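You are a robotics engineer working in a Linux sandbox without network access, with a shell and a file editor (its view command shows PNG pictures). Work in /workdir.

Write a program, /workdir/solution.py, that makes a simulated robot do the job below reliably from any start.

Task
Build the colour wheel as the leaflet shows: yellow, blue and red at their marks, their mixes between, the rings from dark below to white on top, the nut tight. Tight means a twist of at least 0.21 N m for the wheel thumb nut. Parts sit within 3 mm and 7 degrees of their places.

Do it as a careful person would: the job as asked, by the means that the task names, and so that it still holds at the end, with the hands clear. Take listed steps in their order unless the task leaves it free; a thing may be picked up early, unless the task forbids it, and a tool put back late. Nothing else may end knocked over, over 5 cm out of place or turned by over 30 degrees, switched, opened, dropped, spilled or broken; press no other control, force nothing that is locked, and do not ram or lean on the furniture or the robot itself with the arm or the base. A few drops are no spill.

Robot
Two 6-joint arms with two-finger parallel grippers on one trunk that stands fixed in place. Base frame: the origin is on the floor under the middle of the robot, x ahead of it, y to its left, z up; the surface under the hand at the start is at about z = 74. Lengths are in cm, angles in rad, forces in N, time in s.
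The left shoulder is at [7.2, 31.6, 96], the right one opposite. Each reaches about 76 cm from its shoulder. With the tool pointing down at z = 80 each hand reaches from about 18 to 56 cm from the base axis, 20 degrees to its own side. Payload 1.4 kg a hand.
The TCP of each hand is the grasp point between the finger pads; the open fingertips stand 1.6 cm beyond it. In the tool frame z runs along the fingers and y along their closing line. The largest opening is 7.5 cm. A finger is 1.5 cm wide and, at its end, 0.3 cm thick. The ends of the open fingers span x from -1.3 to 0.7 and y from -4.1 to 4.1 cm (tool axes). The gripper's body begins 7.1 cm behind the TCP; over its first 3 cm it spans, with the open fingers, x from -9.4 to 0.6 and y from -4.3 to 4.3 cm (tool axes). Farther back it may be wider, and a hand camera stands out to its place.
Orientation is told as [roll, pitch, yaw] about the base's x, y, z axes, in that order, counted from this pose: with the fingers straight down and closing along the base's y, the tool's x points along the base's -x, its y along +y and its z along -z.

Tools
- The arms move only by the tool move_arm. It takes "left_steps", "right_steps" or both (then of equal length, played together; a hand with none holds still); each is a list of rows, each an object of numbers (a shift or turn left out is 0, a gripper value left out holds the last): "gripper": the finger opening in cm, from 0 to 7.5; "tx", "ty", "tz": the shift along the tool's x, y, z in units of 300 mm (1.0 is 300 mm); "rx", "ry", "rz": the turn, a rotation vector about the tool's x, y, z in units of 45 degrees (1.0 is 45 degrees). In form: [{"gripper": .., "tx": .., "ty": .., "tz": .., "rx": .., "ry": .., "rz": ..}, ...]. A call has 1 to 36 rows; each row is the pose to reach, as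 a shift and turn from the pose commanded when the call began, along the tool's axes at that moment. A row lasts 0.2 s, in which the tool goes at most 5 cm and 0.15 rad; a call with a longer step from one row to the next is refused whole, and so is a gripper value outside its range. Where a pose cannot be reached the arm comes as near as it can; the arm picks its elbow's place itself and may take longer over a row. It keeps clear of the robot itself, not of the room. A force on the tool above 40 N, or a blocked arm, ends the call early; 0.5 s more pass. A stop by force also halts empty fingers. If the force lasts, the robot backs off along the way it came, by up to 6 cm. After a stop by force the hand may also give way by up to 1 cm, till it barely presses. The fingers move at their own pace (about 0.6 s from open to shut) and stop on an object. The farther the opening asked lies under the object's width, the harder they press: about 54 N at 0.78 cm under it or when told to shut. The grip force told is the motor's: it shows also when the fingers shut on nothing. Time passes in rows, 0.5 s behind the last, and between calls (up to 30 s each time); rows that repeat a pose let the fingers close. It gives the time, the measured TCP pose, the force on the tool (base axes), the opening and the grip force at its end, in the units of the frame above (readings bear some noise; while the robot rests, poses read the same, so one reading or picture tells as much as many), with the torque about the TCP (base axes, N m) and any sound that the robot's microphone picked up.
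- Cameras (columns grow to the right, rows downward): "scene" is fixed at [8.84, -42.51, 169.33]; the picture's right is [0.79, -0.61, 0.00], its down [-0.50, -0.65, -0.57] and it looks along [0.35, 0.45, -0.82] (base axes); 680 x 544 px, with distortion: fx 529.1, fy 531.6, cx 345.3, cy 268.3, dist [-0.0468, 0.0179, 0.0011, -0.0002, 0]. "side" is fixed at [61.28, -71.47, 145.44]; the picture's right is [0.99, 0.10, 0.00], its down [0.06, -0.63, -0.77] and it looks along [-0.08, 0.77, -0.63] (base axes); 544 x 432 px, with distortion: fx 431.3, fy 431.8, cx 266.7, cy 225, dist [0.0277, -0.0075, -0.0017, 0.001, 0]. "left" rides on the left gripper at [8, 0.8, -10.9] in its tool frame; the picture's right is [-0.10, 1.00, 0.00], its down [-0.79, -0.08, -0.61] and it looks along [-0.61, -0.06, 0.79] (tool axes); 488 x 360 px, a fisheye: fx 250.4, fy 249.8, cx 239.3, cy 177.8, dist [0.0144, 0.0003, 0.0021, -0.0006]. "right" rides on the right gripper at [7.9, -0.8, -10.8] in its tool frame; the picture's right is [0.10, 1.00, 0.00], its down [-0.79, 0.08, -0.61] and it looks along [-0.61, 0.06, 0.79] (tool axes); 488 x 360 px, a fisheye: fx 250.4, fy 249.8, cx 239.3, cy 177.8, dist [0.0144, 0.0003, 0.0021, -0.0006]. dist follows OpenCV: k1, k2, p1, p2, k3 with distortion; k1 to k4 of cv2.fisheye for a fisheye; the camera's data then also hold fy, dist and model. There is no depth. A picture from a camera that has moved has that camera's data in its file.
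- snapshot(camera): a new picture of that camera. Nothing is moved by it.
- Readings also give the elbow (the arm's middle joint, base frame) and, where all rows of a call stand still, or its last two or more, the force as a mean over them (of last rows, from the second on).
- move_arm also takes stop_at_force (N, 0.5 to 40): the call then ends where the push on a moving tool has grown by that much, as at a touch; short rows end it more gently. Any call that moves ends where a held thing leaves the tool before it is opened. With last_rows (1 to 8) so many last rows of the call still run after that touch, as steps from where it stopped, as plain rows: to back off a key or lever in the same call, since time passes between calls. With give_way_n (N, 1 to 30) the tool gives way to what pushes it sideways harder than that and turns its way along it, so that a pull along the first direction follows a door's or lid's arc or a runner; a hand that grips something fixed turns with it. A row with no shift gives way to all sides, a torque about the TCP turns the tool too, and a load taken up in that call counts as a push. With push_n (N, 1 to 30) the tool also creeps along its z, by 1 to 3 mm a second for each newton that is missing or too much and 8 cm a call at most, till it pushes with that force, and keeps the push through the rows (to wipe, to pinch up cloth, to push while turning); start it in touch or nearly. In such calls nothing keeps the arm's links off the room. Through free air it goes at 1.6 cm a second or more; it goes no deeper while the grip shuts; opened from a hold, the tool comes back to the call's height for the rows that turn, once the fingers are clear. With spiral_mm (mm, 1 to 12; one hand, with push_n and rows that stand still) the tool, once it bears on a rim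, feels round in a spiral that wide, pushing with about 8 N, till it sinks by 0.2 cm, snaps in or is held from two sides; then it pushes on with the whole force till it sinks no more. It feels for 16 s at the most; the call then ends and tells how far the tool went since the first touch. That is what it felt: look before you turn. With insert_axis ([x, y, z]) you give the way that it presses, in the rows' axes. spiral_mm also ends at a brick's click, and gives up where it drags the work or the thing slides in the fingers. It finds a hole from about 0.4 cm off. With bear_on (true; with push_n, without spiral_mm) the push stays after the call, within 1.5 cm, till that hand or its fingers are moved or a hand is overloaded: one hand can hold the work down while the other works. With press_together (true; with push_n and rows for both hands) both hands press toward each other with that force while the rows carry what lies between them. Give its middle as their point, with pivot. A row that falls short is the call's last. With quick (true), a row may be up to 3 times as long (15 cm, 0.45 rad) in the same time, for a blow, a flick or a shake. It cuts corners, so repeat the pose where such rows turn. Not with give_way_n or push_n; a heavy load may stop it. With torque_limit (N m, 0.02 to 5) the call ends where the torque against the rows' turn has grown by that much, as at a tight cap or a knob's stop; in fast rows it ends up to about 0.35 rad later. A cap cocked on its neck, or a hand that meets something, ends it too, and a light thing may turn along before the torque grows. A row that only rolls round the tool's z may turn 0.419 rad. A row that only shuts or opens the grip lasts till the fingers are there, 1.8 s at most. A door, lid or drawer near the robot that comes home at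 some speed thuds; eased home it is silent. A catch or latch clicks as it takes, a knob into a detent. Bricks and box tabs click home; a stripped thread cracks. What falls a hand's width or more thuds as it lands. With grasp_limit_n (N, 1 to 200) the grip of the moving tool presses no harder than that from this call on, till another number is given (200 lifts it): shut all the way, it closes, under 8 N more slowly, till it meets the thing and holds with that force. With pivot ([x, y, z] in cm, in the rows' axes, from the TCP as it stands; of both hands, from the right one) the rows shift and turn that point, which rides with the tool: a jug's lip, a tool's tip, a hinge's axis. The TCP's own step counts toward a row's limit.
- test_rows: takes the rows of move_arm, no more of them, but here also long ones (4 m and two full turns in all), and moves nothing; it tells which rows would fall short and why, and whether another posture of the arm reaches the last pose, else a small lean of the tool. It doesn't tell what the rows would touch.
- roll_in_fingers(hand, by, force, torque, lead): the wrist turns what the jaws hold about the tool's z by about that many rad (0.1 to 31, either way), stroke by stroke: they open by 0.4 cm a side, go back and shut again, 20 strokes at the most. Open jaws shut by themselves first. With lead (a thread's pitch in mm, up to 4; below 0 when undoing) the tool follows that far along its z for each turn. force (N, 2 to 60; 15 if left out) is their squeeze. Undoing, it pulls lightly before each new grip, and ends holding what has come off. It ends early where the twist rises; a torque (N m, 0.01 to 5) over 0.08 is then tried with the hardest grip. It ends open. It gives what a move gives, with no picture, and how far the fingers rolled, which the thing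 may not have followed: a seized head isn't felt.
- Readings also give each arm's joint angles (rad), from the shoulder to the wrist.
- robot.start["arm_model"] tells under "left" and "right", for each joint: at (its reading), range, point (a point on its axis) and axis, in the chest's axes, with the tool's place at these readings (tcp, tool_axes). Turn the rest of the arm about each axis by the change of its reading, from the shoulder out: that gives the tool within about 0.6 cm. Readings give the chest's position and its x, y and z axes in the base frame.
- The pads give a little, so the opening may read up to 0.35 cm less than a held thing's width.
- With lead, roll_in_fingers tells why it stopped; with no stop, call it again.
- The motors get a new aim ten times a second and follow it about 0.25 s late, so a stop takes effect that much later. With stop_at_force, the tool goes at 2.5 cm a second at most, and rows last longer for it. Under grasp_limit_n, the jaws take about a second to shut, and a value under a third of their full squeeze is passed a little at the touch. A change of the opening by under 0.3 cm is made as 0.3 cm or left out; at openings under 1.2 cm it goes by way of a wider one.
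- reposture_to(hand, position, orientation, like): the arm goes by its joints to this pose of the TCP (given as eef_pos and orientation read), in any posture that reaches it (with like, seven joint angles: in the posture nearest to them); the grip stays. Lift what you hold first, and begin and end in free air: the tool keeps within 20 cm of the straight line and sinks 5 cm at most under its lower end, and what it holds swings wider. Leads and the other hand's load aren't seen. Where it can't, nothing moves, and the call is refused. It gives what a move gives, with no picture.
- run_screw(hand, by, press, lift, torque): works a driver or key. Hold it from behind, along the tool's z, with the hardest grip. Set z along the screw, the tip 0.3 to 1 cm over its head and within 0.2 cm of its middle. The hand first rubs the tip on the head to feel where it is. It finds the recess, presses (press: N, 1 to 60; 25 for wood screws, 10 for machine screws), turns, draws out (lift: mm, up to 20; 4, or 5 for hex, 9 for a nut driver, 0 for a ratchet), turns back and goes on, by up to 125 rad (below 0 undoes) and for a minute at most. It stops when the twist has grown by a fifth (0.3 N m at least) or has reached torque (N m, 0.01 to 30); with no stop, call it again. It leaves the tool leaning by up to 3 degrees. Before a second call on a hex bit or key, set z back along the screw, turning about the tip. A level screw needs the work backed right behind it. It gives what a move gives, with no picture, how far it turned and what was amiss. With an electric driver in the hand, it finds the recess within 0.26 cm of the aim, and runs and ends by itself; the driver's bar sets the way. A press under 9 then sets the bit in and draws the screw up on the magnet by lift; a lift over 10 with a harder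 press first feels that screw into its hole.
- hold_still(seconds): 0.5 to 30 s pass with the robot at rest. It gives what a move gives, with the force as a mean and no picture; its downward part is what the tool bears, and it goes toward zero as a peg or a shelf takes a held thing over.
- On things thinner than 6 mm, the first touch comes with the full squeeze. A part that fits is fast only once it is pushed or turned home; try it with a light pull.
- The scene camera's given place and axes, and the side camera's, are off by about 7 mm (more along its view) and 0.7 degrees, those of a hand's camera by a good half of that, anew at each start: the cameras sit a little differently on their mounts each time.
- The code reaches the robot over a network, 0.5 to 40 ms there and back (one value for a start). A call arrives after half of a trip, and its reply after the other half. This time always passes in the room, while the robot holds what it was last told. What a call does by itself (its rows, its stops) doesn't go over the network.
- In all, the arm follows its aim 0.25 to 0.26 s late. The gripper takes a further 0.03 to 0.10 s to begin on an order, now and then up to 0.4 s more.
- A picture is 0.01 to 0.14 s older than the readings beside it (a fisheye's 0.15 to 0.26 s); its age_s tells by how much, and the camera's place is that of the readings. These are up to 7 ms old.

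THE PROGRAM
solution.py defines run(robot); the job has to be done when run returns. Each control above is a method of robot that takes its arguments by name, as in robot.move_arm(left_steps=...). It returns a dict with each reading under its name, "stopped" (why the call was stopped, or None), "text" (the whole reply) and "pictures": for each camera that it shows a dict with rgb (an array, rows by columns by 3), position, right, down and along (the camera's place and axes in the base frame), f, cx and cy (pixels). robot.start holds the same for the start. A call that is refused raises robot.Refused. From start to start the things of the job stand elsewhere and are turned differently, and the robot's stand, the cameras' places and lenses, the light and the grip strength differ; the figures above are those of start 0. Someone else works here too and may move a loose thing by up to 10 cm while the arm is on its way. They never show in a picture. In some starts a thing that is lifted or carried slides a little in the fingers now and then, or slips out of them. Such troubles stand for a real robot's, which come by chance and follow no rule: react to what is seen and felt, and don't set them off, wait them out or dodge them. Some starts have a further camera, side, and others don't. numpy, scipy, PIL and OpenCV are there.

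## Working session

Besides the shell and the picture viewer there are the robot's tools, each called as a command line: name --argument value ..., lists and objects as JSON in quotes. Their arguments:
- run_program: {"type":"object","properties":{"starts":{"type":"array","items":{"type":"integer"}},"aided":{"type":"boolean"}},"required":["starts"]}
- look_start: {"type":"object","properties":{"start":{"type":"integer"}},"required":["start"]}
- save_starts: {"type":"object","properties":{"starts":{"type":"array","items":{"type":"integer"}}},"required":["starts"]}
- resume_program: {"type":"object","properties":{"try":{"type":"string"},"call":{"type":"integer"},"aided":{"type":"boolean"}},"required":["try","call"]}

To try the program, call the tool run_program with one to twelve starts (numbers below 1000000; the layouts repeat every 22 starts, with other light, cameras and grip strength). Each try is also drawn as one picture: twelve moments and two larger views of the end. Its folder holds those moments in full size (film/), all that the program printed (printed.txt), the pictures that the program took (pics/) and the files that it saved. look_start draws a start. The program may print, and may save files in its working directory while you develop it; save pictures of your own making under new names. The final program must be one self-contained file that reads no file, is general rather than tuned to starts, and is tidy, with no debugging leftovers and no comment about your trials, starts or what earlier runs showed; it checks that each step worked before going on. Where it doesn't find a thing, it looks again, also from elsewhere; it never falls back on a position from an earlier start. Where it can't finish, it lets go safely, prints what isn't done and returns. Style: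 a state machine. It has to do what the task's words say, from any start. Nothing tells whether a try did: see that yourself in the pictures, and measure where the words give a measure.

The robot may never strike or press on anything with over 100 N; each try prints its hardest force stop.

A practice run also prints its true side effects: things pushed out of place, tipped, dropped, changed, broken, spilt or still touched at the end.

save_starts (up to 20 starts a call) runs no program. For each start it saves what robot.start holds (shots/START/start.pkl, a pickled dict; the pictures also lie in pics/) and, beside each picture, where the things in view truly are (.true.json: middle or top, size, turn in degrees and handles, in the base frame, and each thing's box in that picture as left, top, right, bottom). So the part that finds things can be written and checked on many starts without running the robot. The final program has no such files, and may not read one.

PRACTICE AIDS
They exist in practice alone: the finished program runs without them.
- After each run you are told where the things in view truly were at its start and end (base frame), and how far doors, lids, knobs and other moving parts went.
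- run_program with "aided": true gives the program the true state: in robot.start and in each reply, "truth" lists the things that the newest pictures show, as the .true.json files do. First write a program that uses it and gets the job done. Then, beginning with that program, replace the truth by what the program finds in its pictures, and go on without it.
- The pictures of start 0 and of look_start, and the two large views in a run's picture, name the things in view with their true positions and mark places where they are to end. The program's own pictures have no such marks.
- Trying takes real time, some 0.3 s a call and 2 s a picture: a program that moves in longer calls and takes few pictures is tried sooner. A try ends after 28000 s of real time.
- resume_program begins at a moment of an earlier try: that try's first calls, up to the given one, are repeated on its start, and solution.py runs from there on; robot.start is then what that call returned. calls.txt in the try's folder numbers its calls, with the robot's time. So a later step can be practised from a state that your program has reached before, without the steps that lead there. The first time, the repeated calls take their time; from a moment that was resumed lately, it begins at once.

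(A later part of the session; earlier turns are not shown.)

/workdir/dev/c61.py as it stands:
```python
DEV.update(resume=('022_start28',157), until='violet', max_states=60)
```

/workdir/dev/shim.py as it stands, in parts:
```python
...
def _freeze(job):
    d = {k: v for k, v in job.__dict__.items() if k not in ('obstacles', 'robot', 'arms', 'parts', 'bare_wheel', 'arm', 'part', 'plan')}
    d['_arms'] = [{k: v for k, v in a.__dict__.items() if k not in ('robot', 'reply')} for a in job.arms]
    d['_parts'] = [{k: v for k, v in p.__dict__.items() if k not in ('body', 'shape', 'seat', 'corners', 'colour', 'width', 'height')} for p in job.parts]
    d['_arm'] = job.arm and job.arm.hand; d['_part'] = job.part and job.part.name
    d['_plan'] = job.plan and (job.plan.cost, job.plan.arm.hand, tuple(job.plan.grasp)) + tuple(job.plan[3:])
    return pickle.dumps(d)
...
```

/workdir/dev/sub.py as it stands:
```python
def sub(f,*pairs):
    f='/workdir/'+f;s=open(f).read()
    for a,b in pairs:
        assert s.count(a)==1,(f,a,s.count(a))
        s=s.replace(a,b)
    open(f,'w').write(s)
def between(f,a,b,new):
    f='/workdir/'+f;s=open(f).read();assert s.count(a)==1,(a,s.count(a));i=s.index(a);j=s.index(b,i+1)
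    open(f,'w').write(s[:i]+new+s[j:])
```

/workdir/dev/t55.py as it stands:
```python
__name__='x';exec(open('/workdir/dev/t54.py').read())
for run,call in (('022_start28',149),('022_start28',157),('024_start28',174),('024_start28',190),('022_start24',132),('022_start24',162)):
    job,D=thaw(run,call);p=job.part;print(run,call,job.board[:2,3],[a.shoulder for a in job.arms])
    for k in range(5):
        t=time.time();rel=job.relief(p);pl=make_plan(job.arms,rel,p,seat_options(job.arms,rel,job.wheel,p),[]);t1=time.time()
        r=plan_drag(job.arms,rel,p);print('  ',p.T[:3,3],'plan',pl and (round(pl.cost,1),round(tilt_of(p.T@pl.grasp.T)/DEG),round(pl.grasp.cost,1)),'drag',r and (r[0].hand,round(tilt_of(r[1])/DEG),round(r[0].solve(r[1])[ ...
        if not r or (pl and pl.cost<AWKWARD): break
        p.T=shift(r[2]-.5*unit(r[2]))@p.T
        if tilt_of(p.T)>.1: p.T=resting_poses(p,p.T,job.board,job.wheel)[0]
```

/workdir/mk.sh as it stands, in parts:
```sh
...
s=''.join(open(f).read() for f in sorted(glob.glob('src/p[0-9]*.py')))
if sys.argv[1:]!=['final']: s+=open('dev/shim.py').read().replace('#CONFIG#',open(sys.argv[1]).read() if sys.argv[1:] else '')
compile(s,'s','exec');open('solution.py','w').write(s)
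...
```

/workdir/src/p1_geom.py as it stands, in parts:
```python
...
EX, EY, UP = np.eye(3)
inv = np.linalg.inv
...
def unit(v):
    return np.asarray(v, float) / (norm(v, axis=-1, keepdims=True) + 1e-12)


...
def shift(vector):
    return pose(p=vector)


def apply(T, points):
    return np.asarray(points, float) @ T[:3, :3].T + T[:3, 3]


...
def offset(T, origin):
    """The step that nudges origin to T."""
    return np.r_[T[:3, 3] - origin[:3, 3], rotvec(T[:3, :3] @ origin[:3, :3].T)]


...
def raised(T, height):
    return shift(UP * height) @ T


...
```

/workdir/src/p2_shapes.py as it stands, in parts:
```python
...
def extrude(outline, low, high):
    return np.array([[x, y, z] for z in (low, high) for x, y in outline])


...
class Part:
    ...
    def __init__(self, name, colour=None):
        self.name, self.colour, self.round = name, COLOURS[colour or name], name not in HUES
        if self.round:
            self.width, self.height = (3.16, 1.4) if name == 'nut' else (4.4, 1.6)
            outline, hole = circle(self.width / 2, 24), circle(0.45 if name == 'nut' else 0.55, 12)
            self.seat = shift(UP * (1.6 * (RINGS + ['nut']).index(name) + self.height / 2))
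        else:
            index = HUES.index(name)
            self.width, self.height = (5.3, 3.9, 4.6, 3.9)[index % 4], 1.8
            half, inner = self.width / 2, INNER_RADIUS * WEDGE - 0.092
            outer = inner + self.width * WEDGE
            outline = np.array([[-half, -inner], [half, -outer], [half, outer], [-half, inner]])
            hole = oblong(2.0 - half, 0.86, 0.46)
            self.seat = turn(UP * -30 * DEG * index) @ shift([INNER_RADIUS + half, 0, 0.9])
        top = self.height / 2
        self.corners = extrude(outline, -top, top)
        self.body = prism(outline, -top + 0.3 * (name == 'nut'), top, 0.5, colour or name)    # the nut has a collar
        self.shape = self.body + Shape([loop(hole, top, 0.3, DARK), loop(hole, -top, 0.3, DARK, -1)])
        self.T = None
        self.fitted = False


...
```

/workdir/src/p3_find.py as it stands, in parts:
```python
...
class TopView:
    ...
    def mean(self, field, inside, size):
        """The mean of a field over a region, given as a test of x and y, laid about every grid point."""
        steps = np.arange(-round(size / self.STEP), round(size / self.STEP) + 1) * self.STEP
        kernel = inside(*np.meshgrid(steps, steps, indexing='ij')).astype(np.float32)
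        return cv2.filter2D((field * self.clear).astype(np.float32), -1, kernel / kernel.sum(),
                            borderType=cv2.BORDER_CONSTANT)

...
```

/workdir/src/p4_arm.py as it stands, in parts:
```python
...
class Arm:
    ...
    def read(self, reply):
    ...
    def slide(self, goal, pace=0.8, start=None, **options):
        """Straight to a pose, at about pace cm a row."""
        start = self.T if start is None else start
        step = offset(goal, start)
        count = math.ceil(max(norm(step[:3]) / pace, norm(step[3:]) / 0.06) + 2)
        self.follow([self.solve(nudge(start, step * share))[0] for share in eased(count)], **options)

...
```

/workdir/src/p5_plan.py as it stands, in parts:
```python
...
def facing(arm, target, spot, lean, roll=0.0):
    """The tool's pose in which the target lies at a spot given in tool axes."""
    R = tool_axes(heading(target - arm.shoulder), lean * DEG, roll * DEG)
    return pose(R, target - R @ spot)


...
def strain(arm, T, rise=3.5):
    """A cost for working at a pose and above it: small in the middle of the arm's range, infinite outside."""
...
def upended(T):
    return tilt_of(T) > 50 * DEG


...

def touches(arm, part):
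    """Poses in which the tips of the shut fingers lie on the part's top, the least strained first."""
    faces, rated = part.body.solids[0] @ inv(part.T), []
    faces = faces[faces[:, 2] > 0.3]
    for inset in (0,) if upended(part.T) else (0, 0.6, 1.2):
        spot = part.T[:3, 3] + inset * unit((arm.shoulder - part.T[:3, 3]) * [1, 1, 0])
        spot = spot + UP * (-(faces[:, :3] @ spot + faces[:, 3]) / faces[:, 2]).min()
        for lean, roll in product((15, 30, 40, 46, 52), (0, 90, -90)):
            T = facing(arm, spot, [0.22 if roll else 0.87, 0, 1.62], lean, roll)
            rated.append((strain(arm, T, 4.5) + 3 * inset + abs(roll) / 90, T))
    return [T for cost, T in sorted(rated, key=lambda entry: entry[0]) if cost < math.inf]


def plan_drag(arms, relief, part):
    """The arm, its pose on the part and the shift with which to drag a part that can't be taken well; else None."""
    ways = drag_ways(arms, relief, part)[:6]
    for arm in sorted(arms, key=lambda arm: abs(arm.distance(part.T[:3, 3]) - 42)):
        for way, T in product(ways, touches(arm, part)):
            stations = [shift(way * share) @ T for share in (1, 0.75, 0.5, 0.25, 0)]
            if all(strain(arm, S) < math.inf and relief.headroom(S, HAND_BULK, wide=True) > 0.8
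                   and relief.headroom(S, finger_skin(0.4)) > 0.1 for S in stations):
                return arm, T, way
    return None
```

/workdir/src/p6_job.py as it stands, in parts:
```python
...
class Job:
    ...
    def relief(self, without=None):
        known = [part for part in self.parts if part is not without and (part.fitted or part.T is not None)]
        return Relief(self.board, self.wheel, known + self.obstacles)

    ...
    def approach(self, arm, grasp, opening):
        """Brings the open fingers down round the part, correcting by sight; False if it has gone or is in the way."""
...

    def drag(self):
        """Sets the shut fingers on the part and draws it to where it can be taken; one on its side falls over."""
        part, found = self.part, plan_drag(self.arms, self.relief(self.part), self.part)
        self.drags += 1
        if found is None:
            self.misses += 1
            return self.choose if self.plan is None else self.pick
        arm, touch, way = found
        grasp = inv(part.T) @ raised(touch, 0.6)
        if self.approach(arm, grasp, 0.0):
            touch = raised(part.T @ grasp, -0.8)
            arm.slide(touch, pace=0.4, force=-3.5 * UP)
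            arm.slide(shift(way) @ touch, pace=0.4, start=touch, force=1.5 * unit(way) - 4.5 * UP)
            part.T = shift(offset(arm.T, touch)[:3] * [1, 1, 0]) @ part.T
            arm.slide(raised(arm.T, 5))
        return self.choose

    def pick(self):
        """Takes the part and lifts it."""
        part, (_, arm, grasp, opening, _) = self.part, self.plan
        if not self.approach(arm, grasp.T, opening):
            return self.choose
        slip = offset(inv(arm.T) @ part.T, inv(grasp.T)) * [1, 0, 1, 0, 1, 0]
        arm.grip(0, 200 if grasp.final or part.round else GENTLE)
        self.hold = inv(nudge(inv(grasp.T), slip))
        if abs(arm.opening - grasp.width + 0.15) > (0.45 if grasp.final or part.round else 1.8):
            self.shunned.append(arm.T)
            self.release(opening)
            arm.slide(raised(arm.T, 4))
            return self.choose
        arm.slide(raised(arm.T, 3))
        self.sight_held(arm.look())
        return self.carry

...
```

```bash
cd /workdir; cat runs/025_start28/log.txt | cut -c1-170 | head -175
```

```text
S decide orange c157 t0 a4 
S drag orange c157 t0 a4 
   DRAG [ 78.68 -21.04  74.9 ] tilt0 plan None ('right', 'lean52', 'roll83', 'room0.6', array([ -3.62, -13.52,   0.  ]))
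  c158 r n24 at [ 77.39 -21.43  81.09] miss [-0.04 -0.03 -0.1  -0.21  0.1  -0.01] op0.00 tw0.01
   #0 orange 1.00/74 [ 0.11 -0.15 -0.27 -0.79 -0.22 -0.13] 
  c160 r n11 at [ 77.6  -21.55  77.36] miss [ 0.06 -0.01  0.24 -0.12 -0.06  0.1 ] op0.00 tw0.04
  c161 r n5 at [ 77.98 -21.63  76.76] miss [ 0.44 -0.08  0.44 -0.12 -1.81 -0.22] F [-0.  -0.  -3.5] op0.00 tw0.04
  c163 r n37 at [ 73.69 -33.84  75.33] miss [-0.23  1.23 -0.99  0.65 -0.7   2.25] F [-0.39 -1.45 -4.5 ] op0.00 tw0.04
  c164 r n9 at [ 73.33 -33.91  78.81] miss [-0.36 -0.07 -1.53  0.11  1.48  0.04] op0.00 tw0.01
S choose orange c164 t450 a4 
S inspect orange c164 t450 a5 
  c165 r n11 at [ 69.05 -35.56  91.25] miss [-0.02 -0.08 -0.78  0.06  0.65 -0.11] op7.45 tw0.04
   #1 orange 0.00/0 [  0.     0.     0.27   0.    -0.   -90.  ] tilt0
   #2 orange 0.00/0 [ -0.    -0.     0.27   0.    -0.   -45.42] tilt0
   #3 orange 0.00/0 [  0.   0.   0.  -0.  -0. -90.] 
   #4 orange 0.00/0 [  0.     0.     1.51 -31.74  31.9    0.28] tilt45
S choose orange c166 t453 a5 
S survey orange c166 t453 a6 
  c167 r n22 at [ 22.96 -50.92 100.23] miss [-0.04  0.08  0.23 -0.45 -0.27 -0.02] op7.45 tw-0.03
  c169 l n17 at [34.99 22.51 98.12] miss [ 0.05 -0.18  0.15 -0.9  -0.24 -0.3 ] op7.49 tw0.02
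   found {'violet': [71.0, 44.0], 'green': [44.0, 28.0], 'teal': [54.0, -11.0], 'lime': [46.0, -29.0], 'amber': [52.0, -32.0], 'vermilion': [71.0, 37.0], 'black': [62.0, 
  c171 l n9 at [50.31 23.41 96.22] miss [-0.08  0.06 -0.12  0.06  0.15  0.08] op7.49 tw-0.03
   found {'orange': [79.0, -23.0], 'violet': [72.0, 44.0], 'teal': [54.0, -11.0], 'vermilion': [72.0, 37.0], 'black': [62.0, -13.0], 'white': [62.0, 46.0], 'nut': [53.0, 
S choose orange c172 t477 a6 
S inspect orange c172 t477 a7 
  c173 l n15 at [ 27.88  44.11 100.11] miss [-0.12  0.11  0.11  0.51  0.19  0.14] op7.49 tw-0.03
  c175 r n33 at [ 63.6  -23.24  93.03] miss [ 0.2  -0.11  0.03 -0.18 -0.17  0.2 ] op7.45 tw-0.03
   #5 orange 0.87/74 [-0.32  0.47  0.21  0.06  0.39  1.66] tilt0
S decide orange c176 t494 a7 
S drag orange c176 t494 a7 
   DRAG [ 78.58 -22.97  74.9 ] tilt0 plan None ('right', 'lean52', 'roll-91', 'room1.6', array([ -0. , -10.5,   0. ]))
  c177 r n10 at [ 76.55 -23.16  81.17] miss [-0.14 -0.25 -0.03 -0.    0.25 -0.04] op0.00 tw-0.04
   #6 orange 0.86/66 [-0.1   0.02 -0.11  0.03 -1.21 -0.24] 
  c179 r n11 at [ 76.72 -22.77  77.66] miss [ 0.13  0.11  0.38  0.25 -0.16  0.05] op0.00 tw0.07
  c180 r n11 at [ 76.42 -22.72  76.94] miss [-0.04  0.27  0.04 -0.27  0.07  0.31] op0.00 tw0.05
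  c181 r n4 at [ 76.98 -22.78  76.98] miss [ 0.39  0.1   0.5   0.24 -1.99 -0.22] F [-0.  -0.  -3.5] op0.00 tw0.03
  c183 r n29 at [ 76.39 -31.97  75.17] miss [-0.2   1.41 -1.31  1.52  0.88  2.21] F [-0.  -1.5 -4.5] op0.00 tw0.00
  c184 r n9 at [ 76.05 -32.11  78.79] miss [-0.34 -0.13 -1.38 -0.27  1.08 -0.18] op0.00 tw0.01
S choose orange c184 t521 a7 
S inspect orange c184 t521 a8 
  c186 r n47 at [ 68.92 -34.72  82.48] miss [-0.04 -0.07 -0.02  0.06  0.06  0.01] op7.49 tw0.10
   #7 orange 0.01/0 [  0.07   0.01   0.13   0.01   0.01 -46.24] tilt0
   #8 orange 0.01/0 [  0.08   0.01   0.13   0.01   0.01 -46.91] tilt0
   #9 orange 0.01/0 [-0.14 -0.03 -0.19  0.12  0.37 44.92] 
   #10 orange 0.00/0 [  0.05  -0.02   1.34 -98.39   2.24  71.38] tilt90
S choose orange c187 t533 a8 
S survey orange c187 t533 a9 
  c188 r n23 at [ 22.99 -51.02 100.15] miss [-0.01 -0.02  0.15 -0.23 -0.27 -0.29] op7.49 tw0.01
  c190 l n13 at [31.94 21.95 98.15] miss [ 0.   -0.17  0.19 -0.36 -0.35 -0.28] op7.49 tw0.06
   found {'violet': [71.0, 44.0], 'green': [44.0, 28.0], 'indigo': [43.0, -36.0], 'teal': [54.0, -10.0], 'lime': [45.0, -29.0], 'amber': [39.0, 43.0], 'vermilion': [71.0,
  c192 l n11 at [54.29 24.02 96.4 ] miss [ 0.12  0.31  0.06  0.27 -0.13  0.12] op7.49 tw-0.01
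   found {'orange': [79.0, -23.0], 'violet': [72.0, 44.0], 'teal': [54.0, -10.0], 'vermilion': [72.0, 37.0], 'black': [61.0, -12.0], 'white': [62.0, 46.0]}
S choose orange c193 t556 a9 
S inspect orange c193 t556 a10 
  c194 l n16 at [ 27.91  44.23 100.01] miss [-0.09  0.23  0.01  0.67  0.22  0.11] op7.49 tw-0.03
  c195 r n21 at [ 61.72 -24.9  106.6 ] miss [ 0.2   0.02 -0.22  0.08  0.48 -0.14] op7.49 tw-0.02
   #11 orange 0.99/74 [-0.05  0.22  0.2   0.49  0.16  2.94] tilt0
S decide orange c196 t571 a10 
S drag orange c196 t571 a10 
   DRAG [ 78.7 -23.1  74.9] tilt0 plan None ('right', 'lean52', 'roll-91', 'room1.5', array([ -0., -10.,   0.]))
  c198 r n43 at [ 76.87 -23.05  81.44] miss [ 0.07 -0.02  0.25  0.3  -0.12 -0.21] op0.00 tw0.01
   #12 orange 0.87/67 [-0.08  0.17  0.02 -0.03 -1.08 -0.34] 
  c200 r n11 at [ 76.73 -22.65  77.65] miss [ 0.    0.2   0.23 -0.03 -0.06  0.33] op0.00 tw0.04
  c201 r n5 at [ 77.1  -22.74  76.93] miss [ 0.37  0.1   0.31  0.55 -1.7  -0.2 ] F [-0.  -0.  -3.5] op0.00 tw0.05
  c203 r n27 at [ 77.22 -33.06  76.72] miss [ 0.49 -0.21  0.11  0.13 -2.26  0.53] F [-0.  -1.5 -4.5] op0.00 tw-0.02
  c204 r n9 at [ 76.9  -33.08  80.26] miss [-0.33 -0.02 -1.46 -0.07  1.15 -0.12] op0.00 tw0.02
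S choose orange c204 t600 a10 
S inspect orange c204 t600 a11 
  c206 r n43 at [ 61.89 -32.39 106.72] miss [ 0.07  0.01 -0.48  0.02  0.43  0.08] op7.49 tw-0.03
   #13 orange 0.90/75 [ -0.43   0.12  -0.04  -0.2    0.08 -20.76] tilt0
S decide orange c207 t611 a11 
S drag orange c207 t611 a11 
   DRAG [ 78.68 -33.02  74.9 ] tilt0 plan None ('right', 'lean52', 'roll-91', 'room1.0', array([-3.9 , -2.25,  0.  ]))
  c209 r n43 at [ 76.99 -32.98  80.38] miss [-0.43 -0.25 -0.82 -0.05  1.07 -0.32] op0.00 tw0.03
   #14 orange 0.85/66 [-0.33  0.12 -0.05  0.37 -0.86  0.06] 
  c211 r n11 at [ 77.22 -32.51  77.64] miss [ 0.14  0.09  0.3   0.08 -0.26  0.13] op0.00 tw0.02
  c212 r n5 at [ 77.5  -32.47  76.9 ] miss [ 0.42  0.13  0.36  0.54 -1.83 -0.12] F [-0.  -0.  -3.5] op0.00 tw0.03
  c213 r n14 at [ 73.06 -35.19  75.23] miss [-0.13 -0.34 -1.31 -0.34 -0.97  0.04] F [-1.3  -0.75 -4.5 ] op0.00 tw0.00
  c214 r n9 at [ 72.83 -35.32  79.16] miss [-0.23 -0.12 -1.08  0.01  0.66 -0.13] op0.00 tw0.01
S choose orange c214 t637 a11 
S inspect orange c214 t637 a12 
  c215 r n25 at [ 66.98 -34.79  83.92] miss [-0.11 -0.   -0.94  0.15  0.81  0.05] op7.49 tw0.01
   #15 orange 0.98/87 [ 3.73  2.49  0.19 -0.34 -0.27 -0.75] tilt0
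S decide orange c216 t644 a12 
S drag orange c216 t644 a12 
   DRAG [ 78.05 -33.    74.9 ] tilt0 plan None ('right', 'lean52', 'roll-91', 'room1.6', array([-3.03, -1.75,  0.  ]))
  c217 r n25 at [ 76.8  -32.82  81.31] miss [ 0.02 -0.11  0.11  0.27 -0.19 -0.39] op0.00 tw0.02
   #16 orange 0.90/70 [-0.06 -0.03 -0.04  0.82 -0.77 -0.01] 
  c219 r n11 at [ 76.78 -32.54  77.65] miss [ 0.05  0.2   0.29  0.   -0.12  0.37] op0.00 tw0.05
  c220 r n11 at [ 76.58 -32.79  77.24] miss [-0.09  0.15  0.17 -0.1  -0.13  0.21] op0.00 tw0.03
  c221 r n4 at [ 77.04 -32.83  76.89] miss [ 0.31 -0.09  0.33  0.16 -1.92 -0.53] F [-0.  -0.  -3.5] op0.00 tw0.01
  c222 r n11 at [ 74.36 -34.54  76.77] miss [ 0.66 -0.06  0.22 -0.36 -3.02  0.41] F [-1.3  -0.75 -4.5 ] op0.00 tw-0.01
  c223 r n9 at [ 74.03 -34.87  80.57] miss [-0.33 -0.33 -1.2   0.02  1.26 -0.3 ] op0.00 tw-0.02
S choose orange c223 t669 a12 
S inspect orange c223 t669 a13 
  c225 r n43 at [ 63.36 -35.35  97.07] miss [ 0.04 -0.05 -0.57  0.11  0.58 -0.07] op7.49 tw-0.01
   #17 orange 0.98/84 [  0.14   0.32   0.02  -0.19  -0.03 -16.77] tilt0
S decide orange c226 t680 a13 
S pick orange c226 t680 a13 right cost17.7 lean50 finalFalse op7.5 directFalse at[ 75.77 -34.52  74.9 ] tilt0
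  c227 r n21 at [ 74.2  -34.2   80.06] miss [ 0.01 -0.05  0.15  0.04  0.07  0.2 ] op7.49 tw0.03
   #18 orange 0.83/75 [-0.19  0.18  0.04  0.03 -0.77  0.05] 
  c229 r n11 at [ 74.12 -33.83  76.43] miss [ 0.12  0.13  0.29 -0.02 -0.03  0.38] op7.49 tw0.04
  c230 grip (0, 15) op4.52 15.2
  c231 r n6 at [ 74.07 -33.91  78.31] miss [-0.54  0.05 -1.43  0.2   1.78 -0.1 ] op4.52 tw0.02
   #19 orange 0.56/20 [ 0.12 -0.    0.07 -0.2   5.02  0.24] 
   #20 orange 0.57/19 [ 0.23 -0.01 -0.12  0.51  5.49  1.72] 
S carry orange c232 t698 a13 
S set_down orange c232 t698 a13 
  c233 r n29 at [ 32.91 -11.35  79.72] miss [-0.23 -0.1  -0.32 -0.09  0.61  0.07] op4.52 tw0.04
   #21 orange 0.50/16 [ 0.    0.01 -0.01 -0.09 -0.08  0.32] 
   #22 orange 0.65/24 [ 0.32 -0.03  0.4   4.51  9.17 -1.33] 
  c235 r n8 at [ 32.28 -11.54  76.78] miss [-0.45 -0.38 -0.26 -1.22  1.4   0.28] F [-0.  -0.  -1.5] op4.52 tw-0.03
   OVER [-0.47  0.44 -0.14 10.47 -3.61 -0.08]
  c236 r n1 at [ 32.21 -11.57  76.76] miss [-0.07 -0.03 -0.02 -0.21 -0.1   0.15] op4.52 tw-0.06
  c237 grip (6.02,) op6.01 0.0
  c238 r n7 at [ 32.27 -11.68  80.19] miss [ 0.05  0.03  0.13 -0.09  0.04  0.11] op6.01 tw0.02
S choose orange c238 t714 a13 
S inspect orange c238 t714 a14 
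  c240 r n40 at [37.75 -9.6  86.01] miss [ 0.02  0.2  -0.18  0.28  0.1  -0.2 ] op7.49 tw0.03
   #23 orange 1.00/55 [  0.98  -0.58  -0.23  -0.07   0.01 -25.27] tilt0
S decide orange c241 t725 a14 
S pick orange c241 t725 a14 left cost0.9 lean20 finalTrue op6.4 directTrue at[ 34.43 -13.03  74.9 ] tilt0
  c242 r n21 at [ 22.78 -51.03 100.16] miss [-0.22 -0.03  0.16 -0.53  0.36  0.34] op7.49 tw0.03
  c243 l n30 at [ 34.17 -12.88  80.27] miss [-0.02 -0.    0.25 -0.1  -0.36 -0.18] op6.40 tw-0.04
   #24 orange 0.98/73 [ 0.13  0.2  -0.   -0.23 -1.09  0.05] 
  c245 l n11 at [ 34.34 -12.84  76.46] miss [ 0.01 -0.16  0.25 -0.31  0.09 -0.33] op6.40 tw-0.07
  c246 grip (0, 200) op4.49 59.1
  c247 l n6 at [ 34.22 -12.54  78.49] miss [-0.13  0.26 -0.79  0.74  0.5   0.13] op4.49 tw-0.02
   #25 orange 0.88/51 [-0.11 -0.03 -0.2   0.24  0.53  0.3 ] 
S carry orange c248 t747 a14 
S fit_block orange c248 t747 a14 
  c249 l n28 at [46.23 15.83 83.65] miss [-0.11 -0.2  -0.19  0.25  0.39 -0.22] op4.49 tw-0.05
  c250 l n11 at [46.33 15.97 81.28] miss [-0.01 -0.06 -0.07 -0.08  0.35 -0.3 ] op4.49 tw-0.02
   #26 orange 0.89/50 [-0.   -0.02  0.    0.02  0.09  0.21] 
   #27 wheel 0.83/245 [-0.05  0.05  0.09  0.04  0.06  0.02] 
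   MISS [-0.12 -0.06  2.04  0.33  0.13 -0.52]
  c252 l n11 at [46.37 16.18 80.09] miss [ 0.07  0.03 -0.06 -0.06 -0.03  0.23] op4.49 tw-0.05
   OVER [ 0.11 -0.07  0.86 -0.36 -0.12  0.52]
  c253 l n5 at [46.33 16.13 79.3 ] miss [-0.04 -0.05  0.26  0.14 -0.13 -0.08] F [-0. -0. -2.] op4.49 tw-0.06
  c254 l n1 at [46.32 16.12 79.28] miss [-0.01 -0.02 -0.01 -0.05  0.04 -0.02] op4.49 tw-0.03
  c255 grip (5.19,) op5.19 0.0
  c256 l n7 at [45.99 16.28 82.04] miss [-0.22  0.13 -0.47  0.44  0.63  0.07] op5.19 tw-0.01
S check orange c256 t772 a14 
   #28 orange 0.89/67 [ 0.01  0.04 -0.11  0.01 -0.54  0.82] 
   #29 wheel 0.73/270 [ 0.07  0.01  0.03  0.07 -0.07  0.12] 
S choose orange c257 t772 a14 
S inspect violet c257 t772 a1 
CUT
END {'calls': 257, 'pics': 26, 't': 771.5, 'states': 41, 'last': 25, 'inner': 0, 'ho': 252}
```

```bash
cd /workdir; cat > /tmp/e.py <<'E'
exec(open('/workdir/dev/sub.py').read())
between('src/p5_plan.py','def touches(','def plan_drag(','''def touches(arm, part, way):
    """Poses in which a corner of the shut fingertips lies in the hole on the part's top, the least strained first."""
    faces, rated = part.body.solids[0] @ inv(part.T), []
    faces = faces[faces[:, 2] > 0.3]
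    hole = part.T[:3, 3] if upended(part.T) else apply(part.T, [*part.hole, part.height / 2]) - 0.2 * unit(way)
    for inset in (0,) if upended(part.T) else (0, 0.6, 1.2):
        spot = hole + inset * unit((arm.shoulder - hole) * [1, 1, 0])
        spot = spot + UP * (-(faces[:, :3] @ spot + faces[:, 3]) / faces[:, 2]).min()
        for lean, roll in product((15, 30, 40, 46, 52), (0, 45, -45, 70, -70, 90, -90)):
            T = facing(arm, spot, [0.22 if abs(roll) == 90 else 0.87, 0, 1.62], lean, roll)
            rated.append((strain(arm, T, 4.5) + 8 * inset + (abs(roll) / 55) ** 3, T))
    return [T for cost, T in sorted(rated, key=lambda entry: entry[0]) if cost < math.inf]


''')
sub('src/p5_plan.py',
("        for way, T in product(ways, touches(arm, part)):\n","        for way, T in ((way, T) for way in ways for T in touches(arm, part, way)):\n"))
sub('src/p2_shapes.py',
("        top = self.height / 2\n        self.corners = extrude(outline, -top, top)","        top = self.height / 2\n        self.corners, self.hole = extrude(outline, -top, top), hole.mean(0)"))
between('src/p6_job.py','    def drag(self):','    def pick(self):','''    def drag(self):
        """Hooks the shut fingers in the part's hole and draws it to a better place; one on its side is pulled over."""
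        part, found = self.part, plan_drag(self.arms, self.relief(self.part), self.part)
        self.drags += 1
        if found is None:
            self.misses += 1
            return self.choose if self.plan is None else self.pick
        arm, touch, way = found
        grasp = inv(part.T) @ raised(touch, 0.6)
        if self.approach(arm, grasp, 0.0):
            touch = raised(part.T @ grasp, -0.8)
            arm.slide(touch, pace=0.4, force=-2.5 * UP)
            arm.slide(shift(way) @ touch, pace=0.4, start=touch, force=unit(way) - 3.5 * UP)
            moved = offset(arm.T, touch)[:3]
            if moved[2] > -0.8:     # else the fingers have slid off
                part.T = shift(moved * [1, 1, 0]) @ part.T
            arm.slide(raised(arm.T, 5))
        return self.choose

''')
sub('dev/shim.py',("'width', 'height')}","'width', 'height', 'hole')}"))
E
python /tmp/e.py; sed -i 's/round(r\[0\].solve(r\[1\])\[1\],1),r\[2\])/round(r[0].solve(r[1])[0][5]\/DEG),round(r[0].solve(r[1])[1],1),r[2])/' dev/t55.py; python dev/t55.py; ./mk.sh dev/c61.py
```

```text
022_start28 149 [55.43  7.46] [array([ 5.37, 31.16, 95.99]), array([  6.66, -28.99,  96.05])]
   [ 72.23 -14.1   75.46] plan (np.float64(15.6), 47, np.float64(6.2)) drag ('right', 46, -46, 1.1, array([-6.72, -6.72,  0.  ])) 0.5 0.2
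   [ 65.86 -20.47  76.1 ] plan (np.float64(6.2), 40, np.float64(2.0)) drag None 0.5 0.1
022_start28 157 [55.43  7.46] [array([ 5.37, 31.16, 95.99]), array([  6.66, -28.99,  96.05])]
   [ 78.68 -21.04  74.83] plan None drag ('right', 52, 83, 0.2, array([ -3.62, -13.52,   0.  ])) 0.3 0.1
   [ 75.18 -34.08  74.83] plan (np.float64(14.3), 50, np.float64(4.1)) drag ('right', 52, 39, 1.9, array([ -6.75, -11.69,   0.  ])) 0.5 0.1
   [ 68.68 -45.34  74.83] plan (np.float64(7.5), 40, np.float64(2.0)) drag ('right', 40, -46, 2.2, array([-4.83,  1.29,  0.  ])) 0.5 0.2
024_start28 174 [55.43  7.46] [array([ 5.37, 31.16, 95.99]), array([  6.66, -28.99,  96.05])]
   [ 74.93 -28.98  74.77] plan (np.float64(16.5), 51, np.float64(7.0)) drag ('right', 52, 39, 2.5, array([-0. , -7.5,  0. ])) 0.5 0.1
   [ 74.93 -35.98  74.77] plan (np.float64(18.7), 51, np.float64(7.5)) drag ('right', 40, -90, 0.7, array([-9.9, -9.9,  0. ])) 0.4 0.1
   [ 65.38 -45.52  74.77] plan (np.float64(6.8), 40, np.float64(2.0)) drag ('right', 40, -4, 4.2, array([-1.3 ,  0.75,  0.  ])) 0.5 0.1
024_start28 190 [55.43  7.46] [array([ 5.37, 31.16, 95.99]), array([  6.66, -28.99,  96.05])]
   [ 75.23 -30.    74.99] plan (np.float64(16.1), 50, np.float64(6.7)) drag ('right', 52, 39, 2.2, array([-0. , -6.5,  0. ])) 0.5 0.2
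   [ 75.23 -36.    74.99] plan (np.float64(20.4), 50, np.float64(8.2)) drag ('right', 52, 39, 1.7, array([-9.19, -9.19,  0.  ])) 0.4 0.1
   [ 66.39 -44.84  74.99] plan (np.float64(7.7), 40, np.float64(2.0)) drag ('right', 40, -4, 3.4, array([-1.77,  1.77,  0.  ])) 0.5 0.1
022_start24 132 [55.88 -2.02] [array([ 5.66, 29.58, 95.81]), array([  4.44, -30.65,  95.87])]
   [ 72.3  -37.21  75.78] plan (np.float64(17.6), 54, np.float64(7.0)) drag ('right', 52, 36, 2.6, array([-9.,  0.,  0.])) 0.5 0.1
   [ 63.8  -37.21  76.1 ] plan (np.float64(3.2), 40, 1.6) drag None 0.1 0.1
022_start24 162 [55.88 -2.02] [array([ 5.66, 29.58, 95.81]), array([  4.44, -30.65,  95.87])]
   [ 76.67 -35.79  74.86] plan None drag ('right', 52, 81, 0.9, array([-2.12, -2.12,  0.  ])) 0.4 0.1
   [ 74.91 -37.56  74.86] plan None drag None 0.4 0.1
```

resume_program --try "022_start28" --call 157

```text
start 28: the program ran to its end; ended at 846 s after 114 calls; force stops 0; side effects: none; picture: runs/026_start28/film.png
truly, at the start (base frame, cm): wheel base middle [54.0, 6.0, 80.8], turned -90.0 degrees; yellow colour block middle [36.3, 23.1, 74.9], turned 83.0 degrees; lime colour block middle [46.3, -30.9, 76.1], turned 5.0 degrees; green colour block middle [44.3, 26.1, 76.1], turned -56.0 degrees; teal colour block middle [54.3, -12.1, 76.1], turned 96.0 degrees; blue colour block middle [54.1, 38.1, 76.1], turned -171.0 degrees; indigo colour block middle [43.7, -40.6, 74.9], turned -15.0 degrees; violet colour block middle [72.7, 42.9, 75.8], turned -176.0 degrees; magenta colour block middle [60.9, -39.2, 75.6], turned -141.0 degrees; red colour block middle [35.8, -19.6, 74.9], turned 58.0 degrees; vermilion colour block middle [72.4, 35.2, 75.8], turned -113.0 degrees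; orange colour block middle [72.6, -15.5, 75.8], turned 70.0 degrees; amber colour block middle [39.9, 41.4, 76.1], turned -168.0 degrees; black tone ring middle [62.0, -14.0, 76.0], turned -90.0 degrees; umber tone ring middle [53.0, 26.0, 76.0], turned -90.0 degrees; ochre tone ring middle [53.3, -34.4, 76.0], turned -75.0 degrees
truly, at the end (base frame, cm): wheel base middle [44.5, 6.2, 80.8], turned -74.0 degrees; yellow colour block middle [53.0, 8.6, 77.9], turned -74.0 degrees; lime colour block middle [45.9, -30.9, 76.1], turned 5.0 degrees; green colour block middle [43.8, 26.1, 76.1], turned -56.0 degrees; teal colour block middle [54.0, -12.2, 76.1], turned 96.0 degrees; blue colour block middle [42.3, -2.4, 77.9], turned 166.0 degrees; indigo colour block middle [43.7, -40.6, 74.9], turned -15.0 degrees; violet colour block middle [72.5, 42.9, 75.7], turned -174.0 degrees; magenta colour block middle [60.6, -39.3, 75.6], turned -137.0 degrees; red colour block middle [38.2, 12.4, 77.9], turned 45.0 degrees; vermilion colour block middle [72.3, 35.2, 75.7], turned -113.0 degrees; orange colour block middle [31.8, -22.8, 76.1], turned 74.0 degrees; amber colour block middle [39.5, 41.4, 76.1], turned -168.0 degrees; black tone ring middle [61.6, -14.1, 76.0], turned -90.0 degrees; umber tone ring middle [52.6, 25.9, 76.0], turned -90.0 degrees; ochre tone ring middle [52.9, -34.5, 76.0], turned -75.0 degrees
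Not done: these parts are not fitted: orange, violet, green, indigo, teal, lime, amber, vermilion, magenta, black, umber, ochre, sand, white, nut
Not done: the wheel is not back in its place.
```

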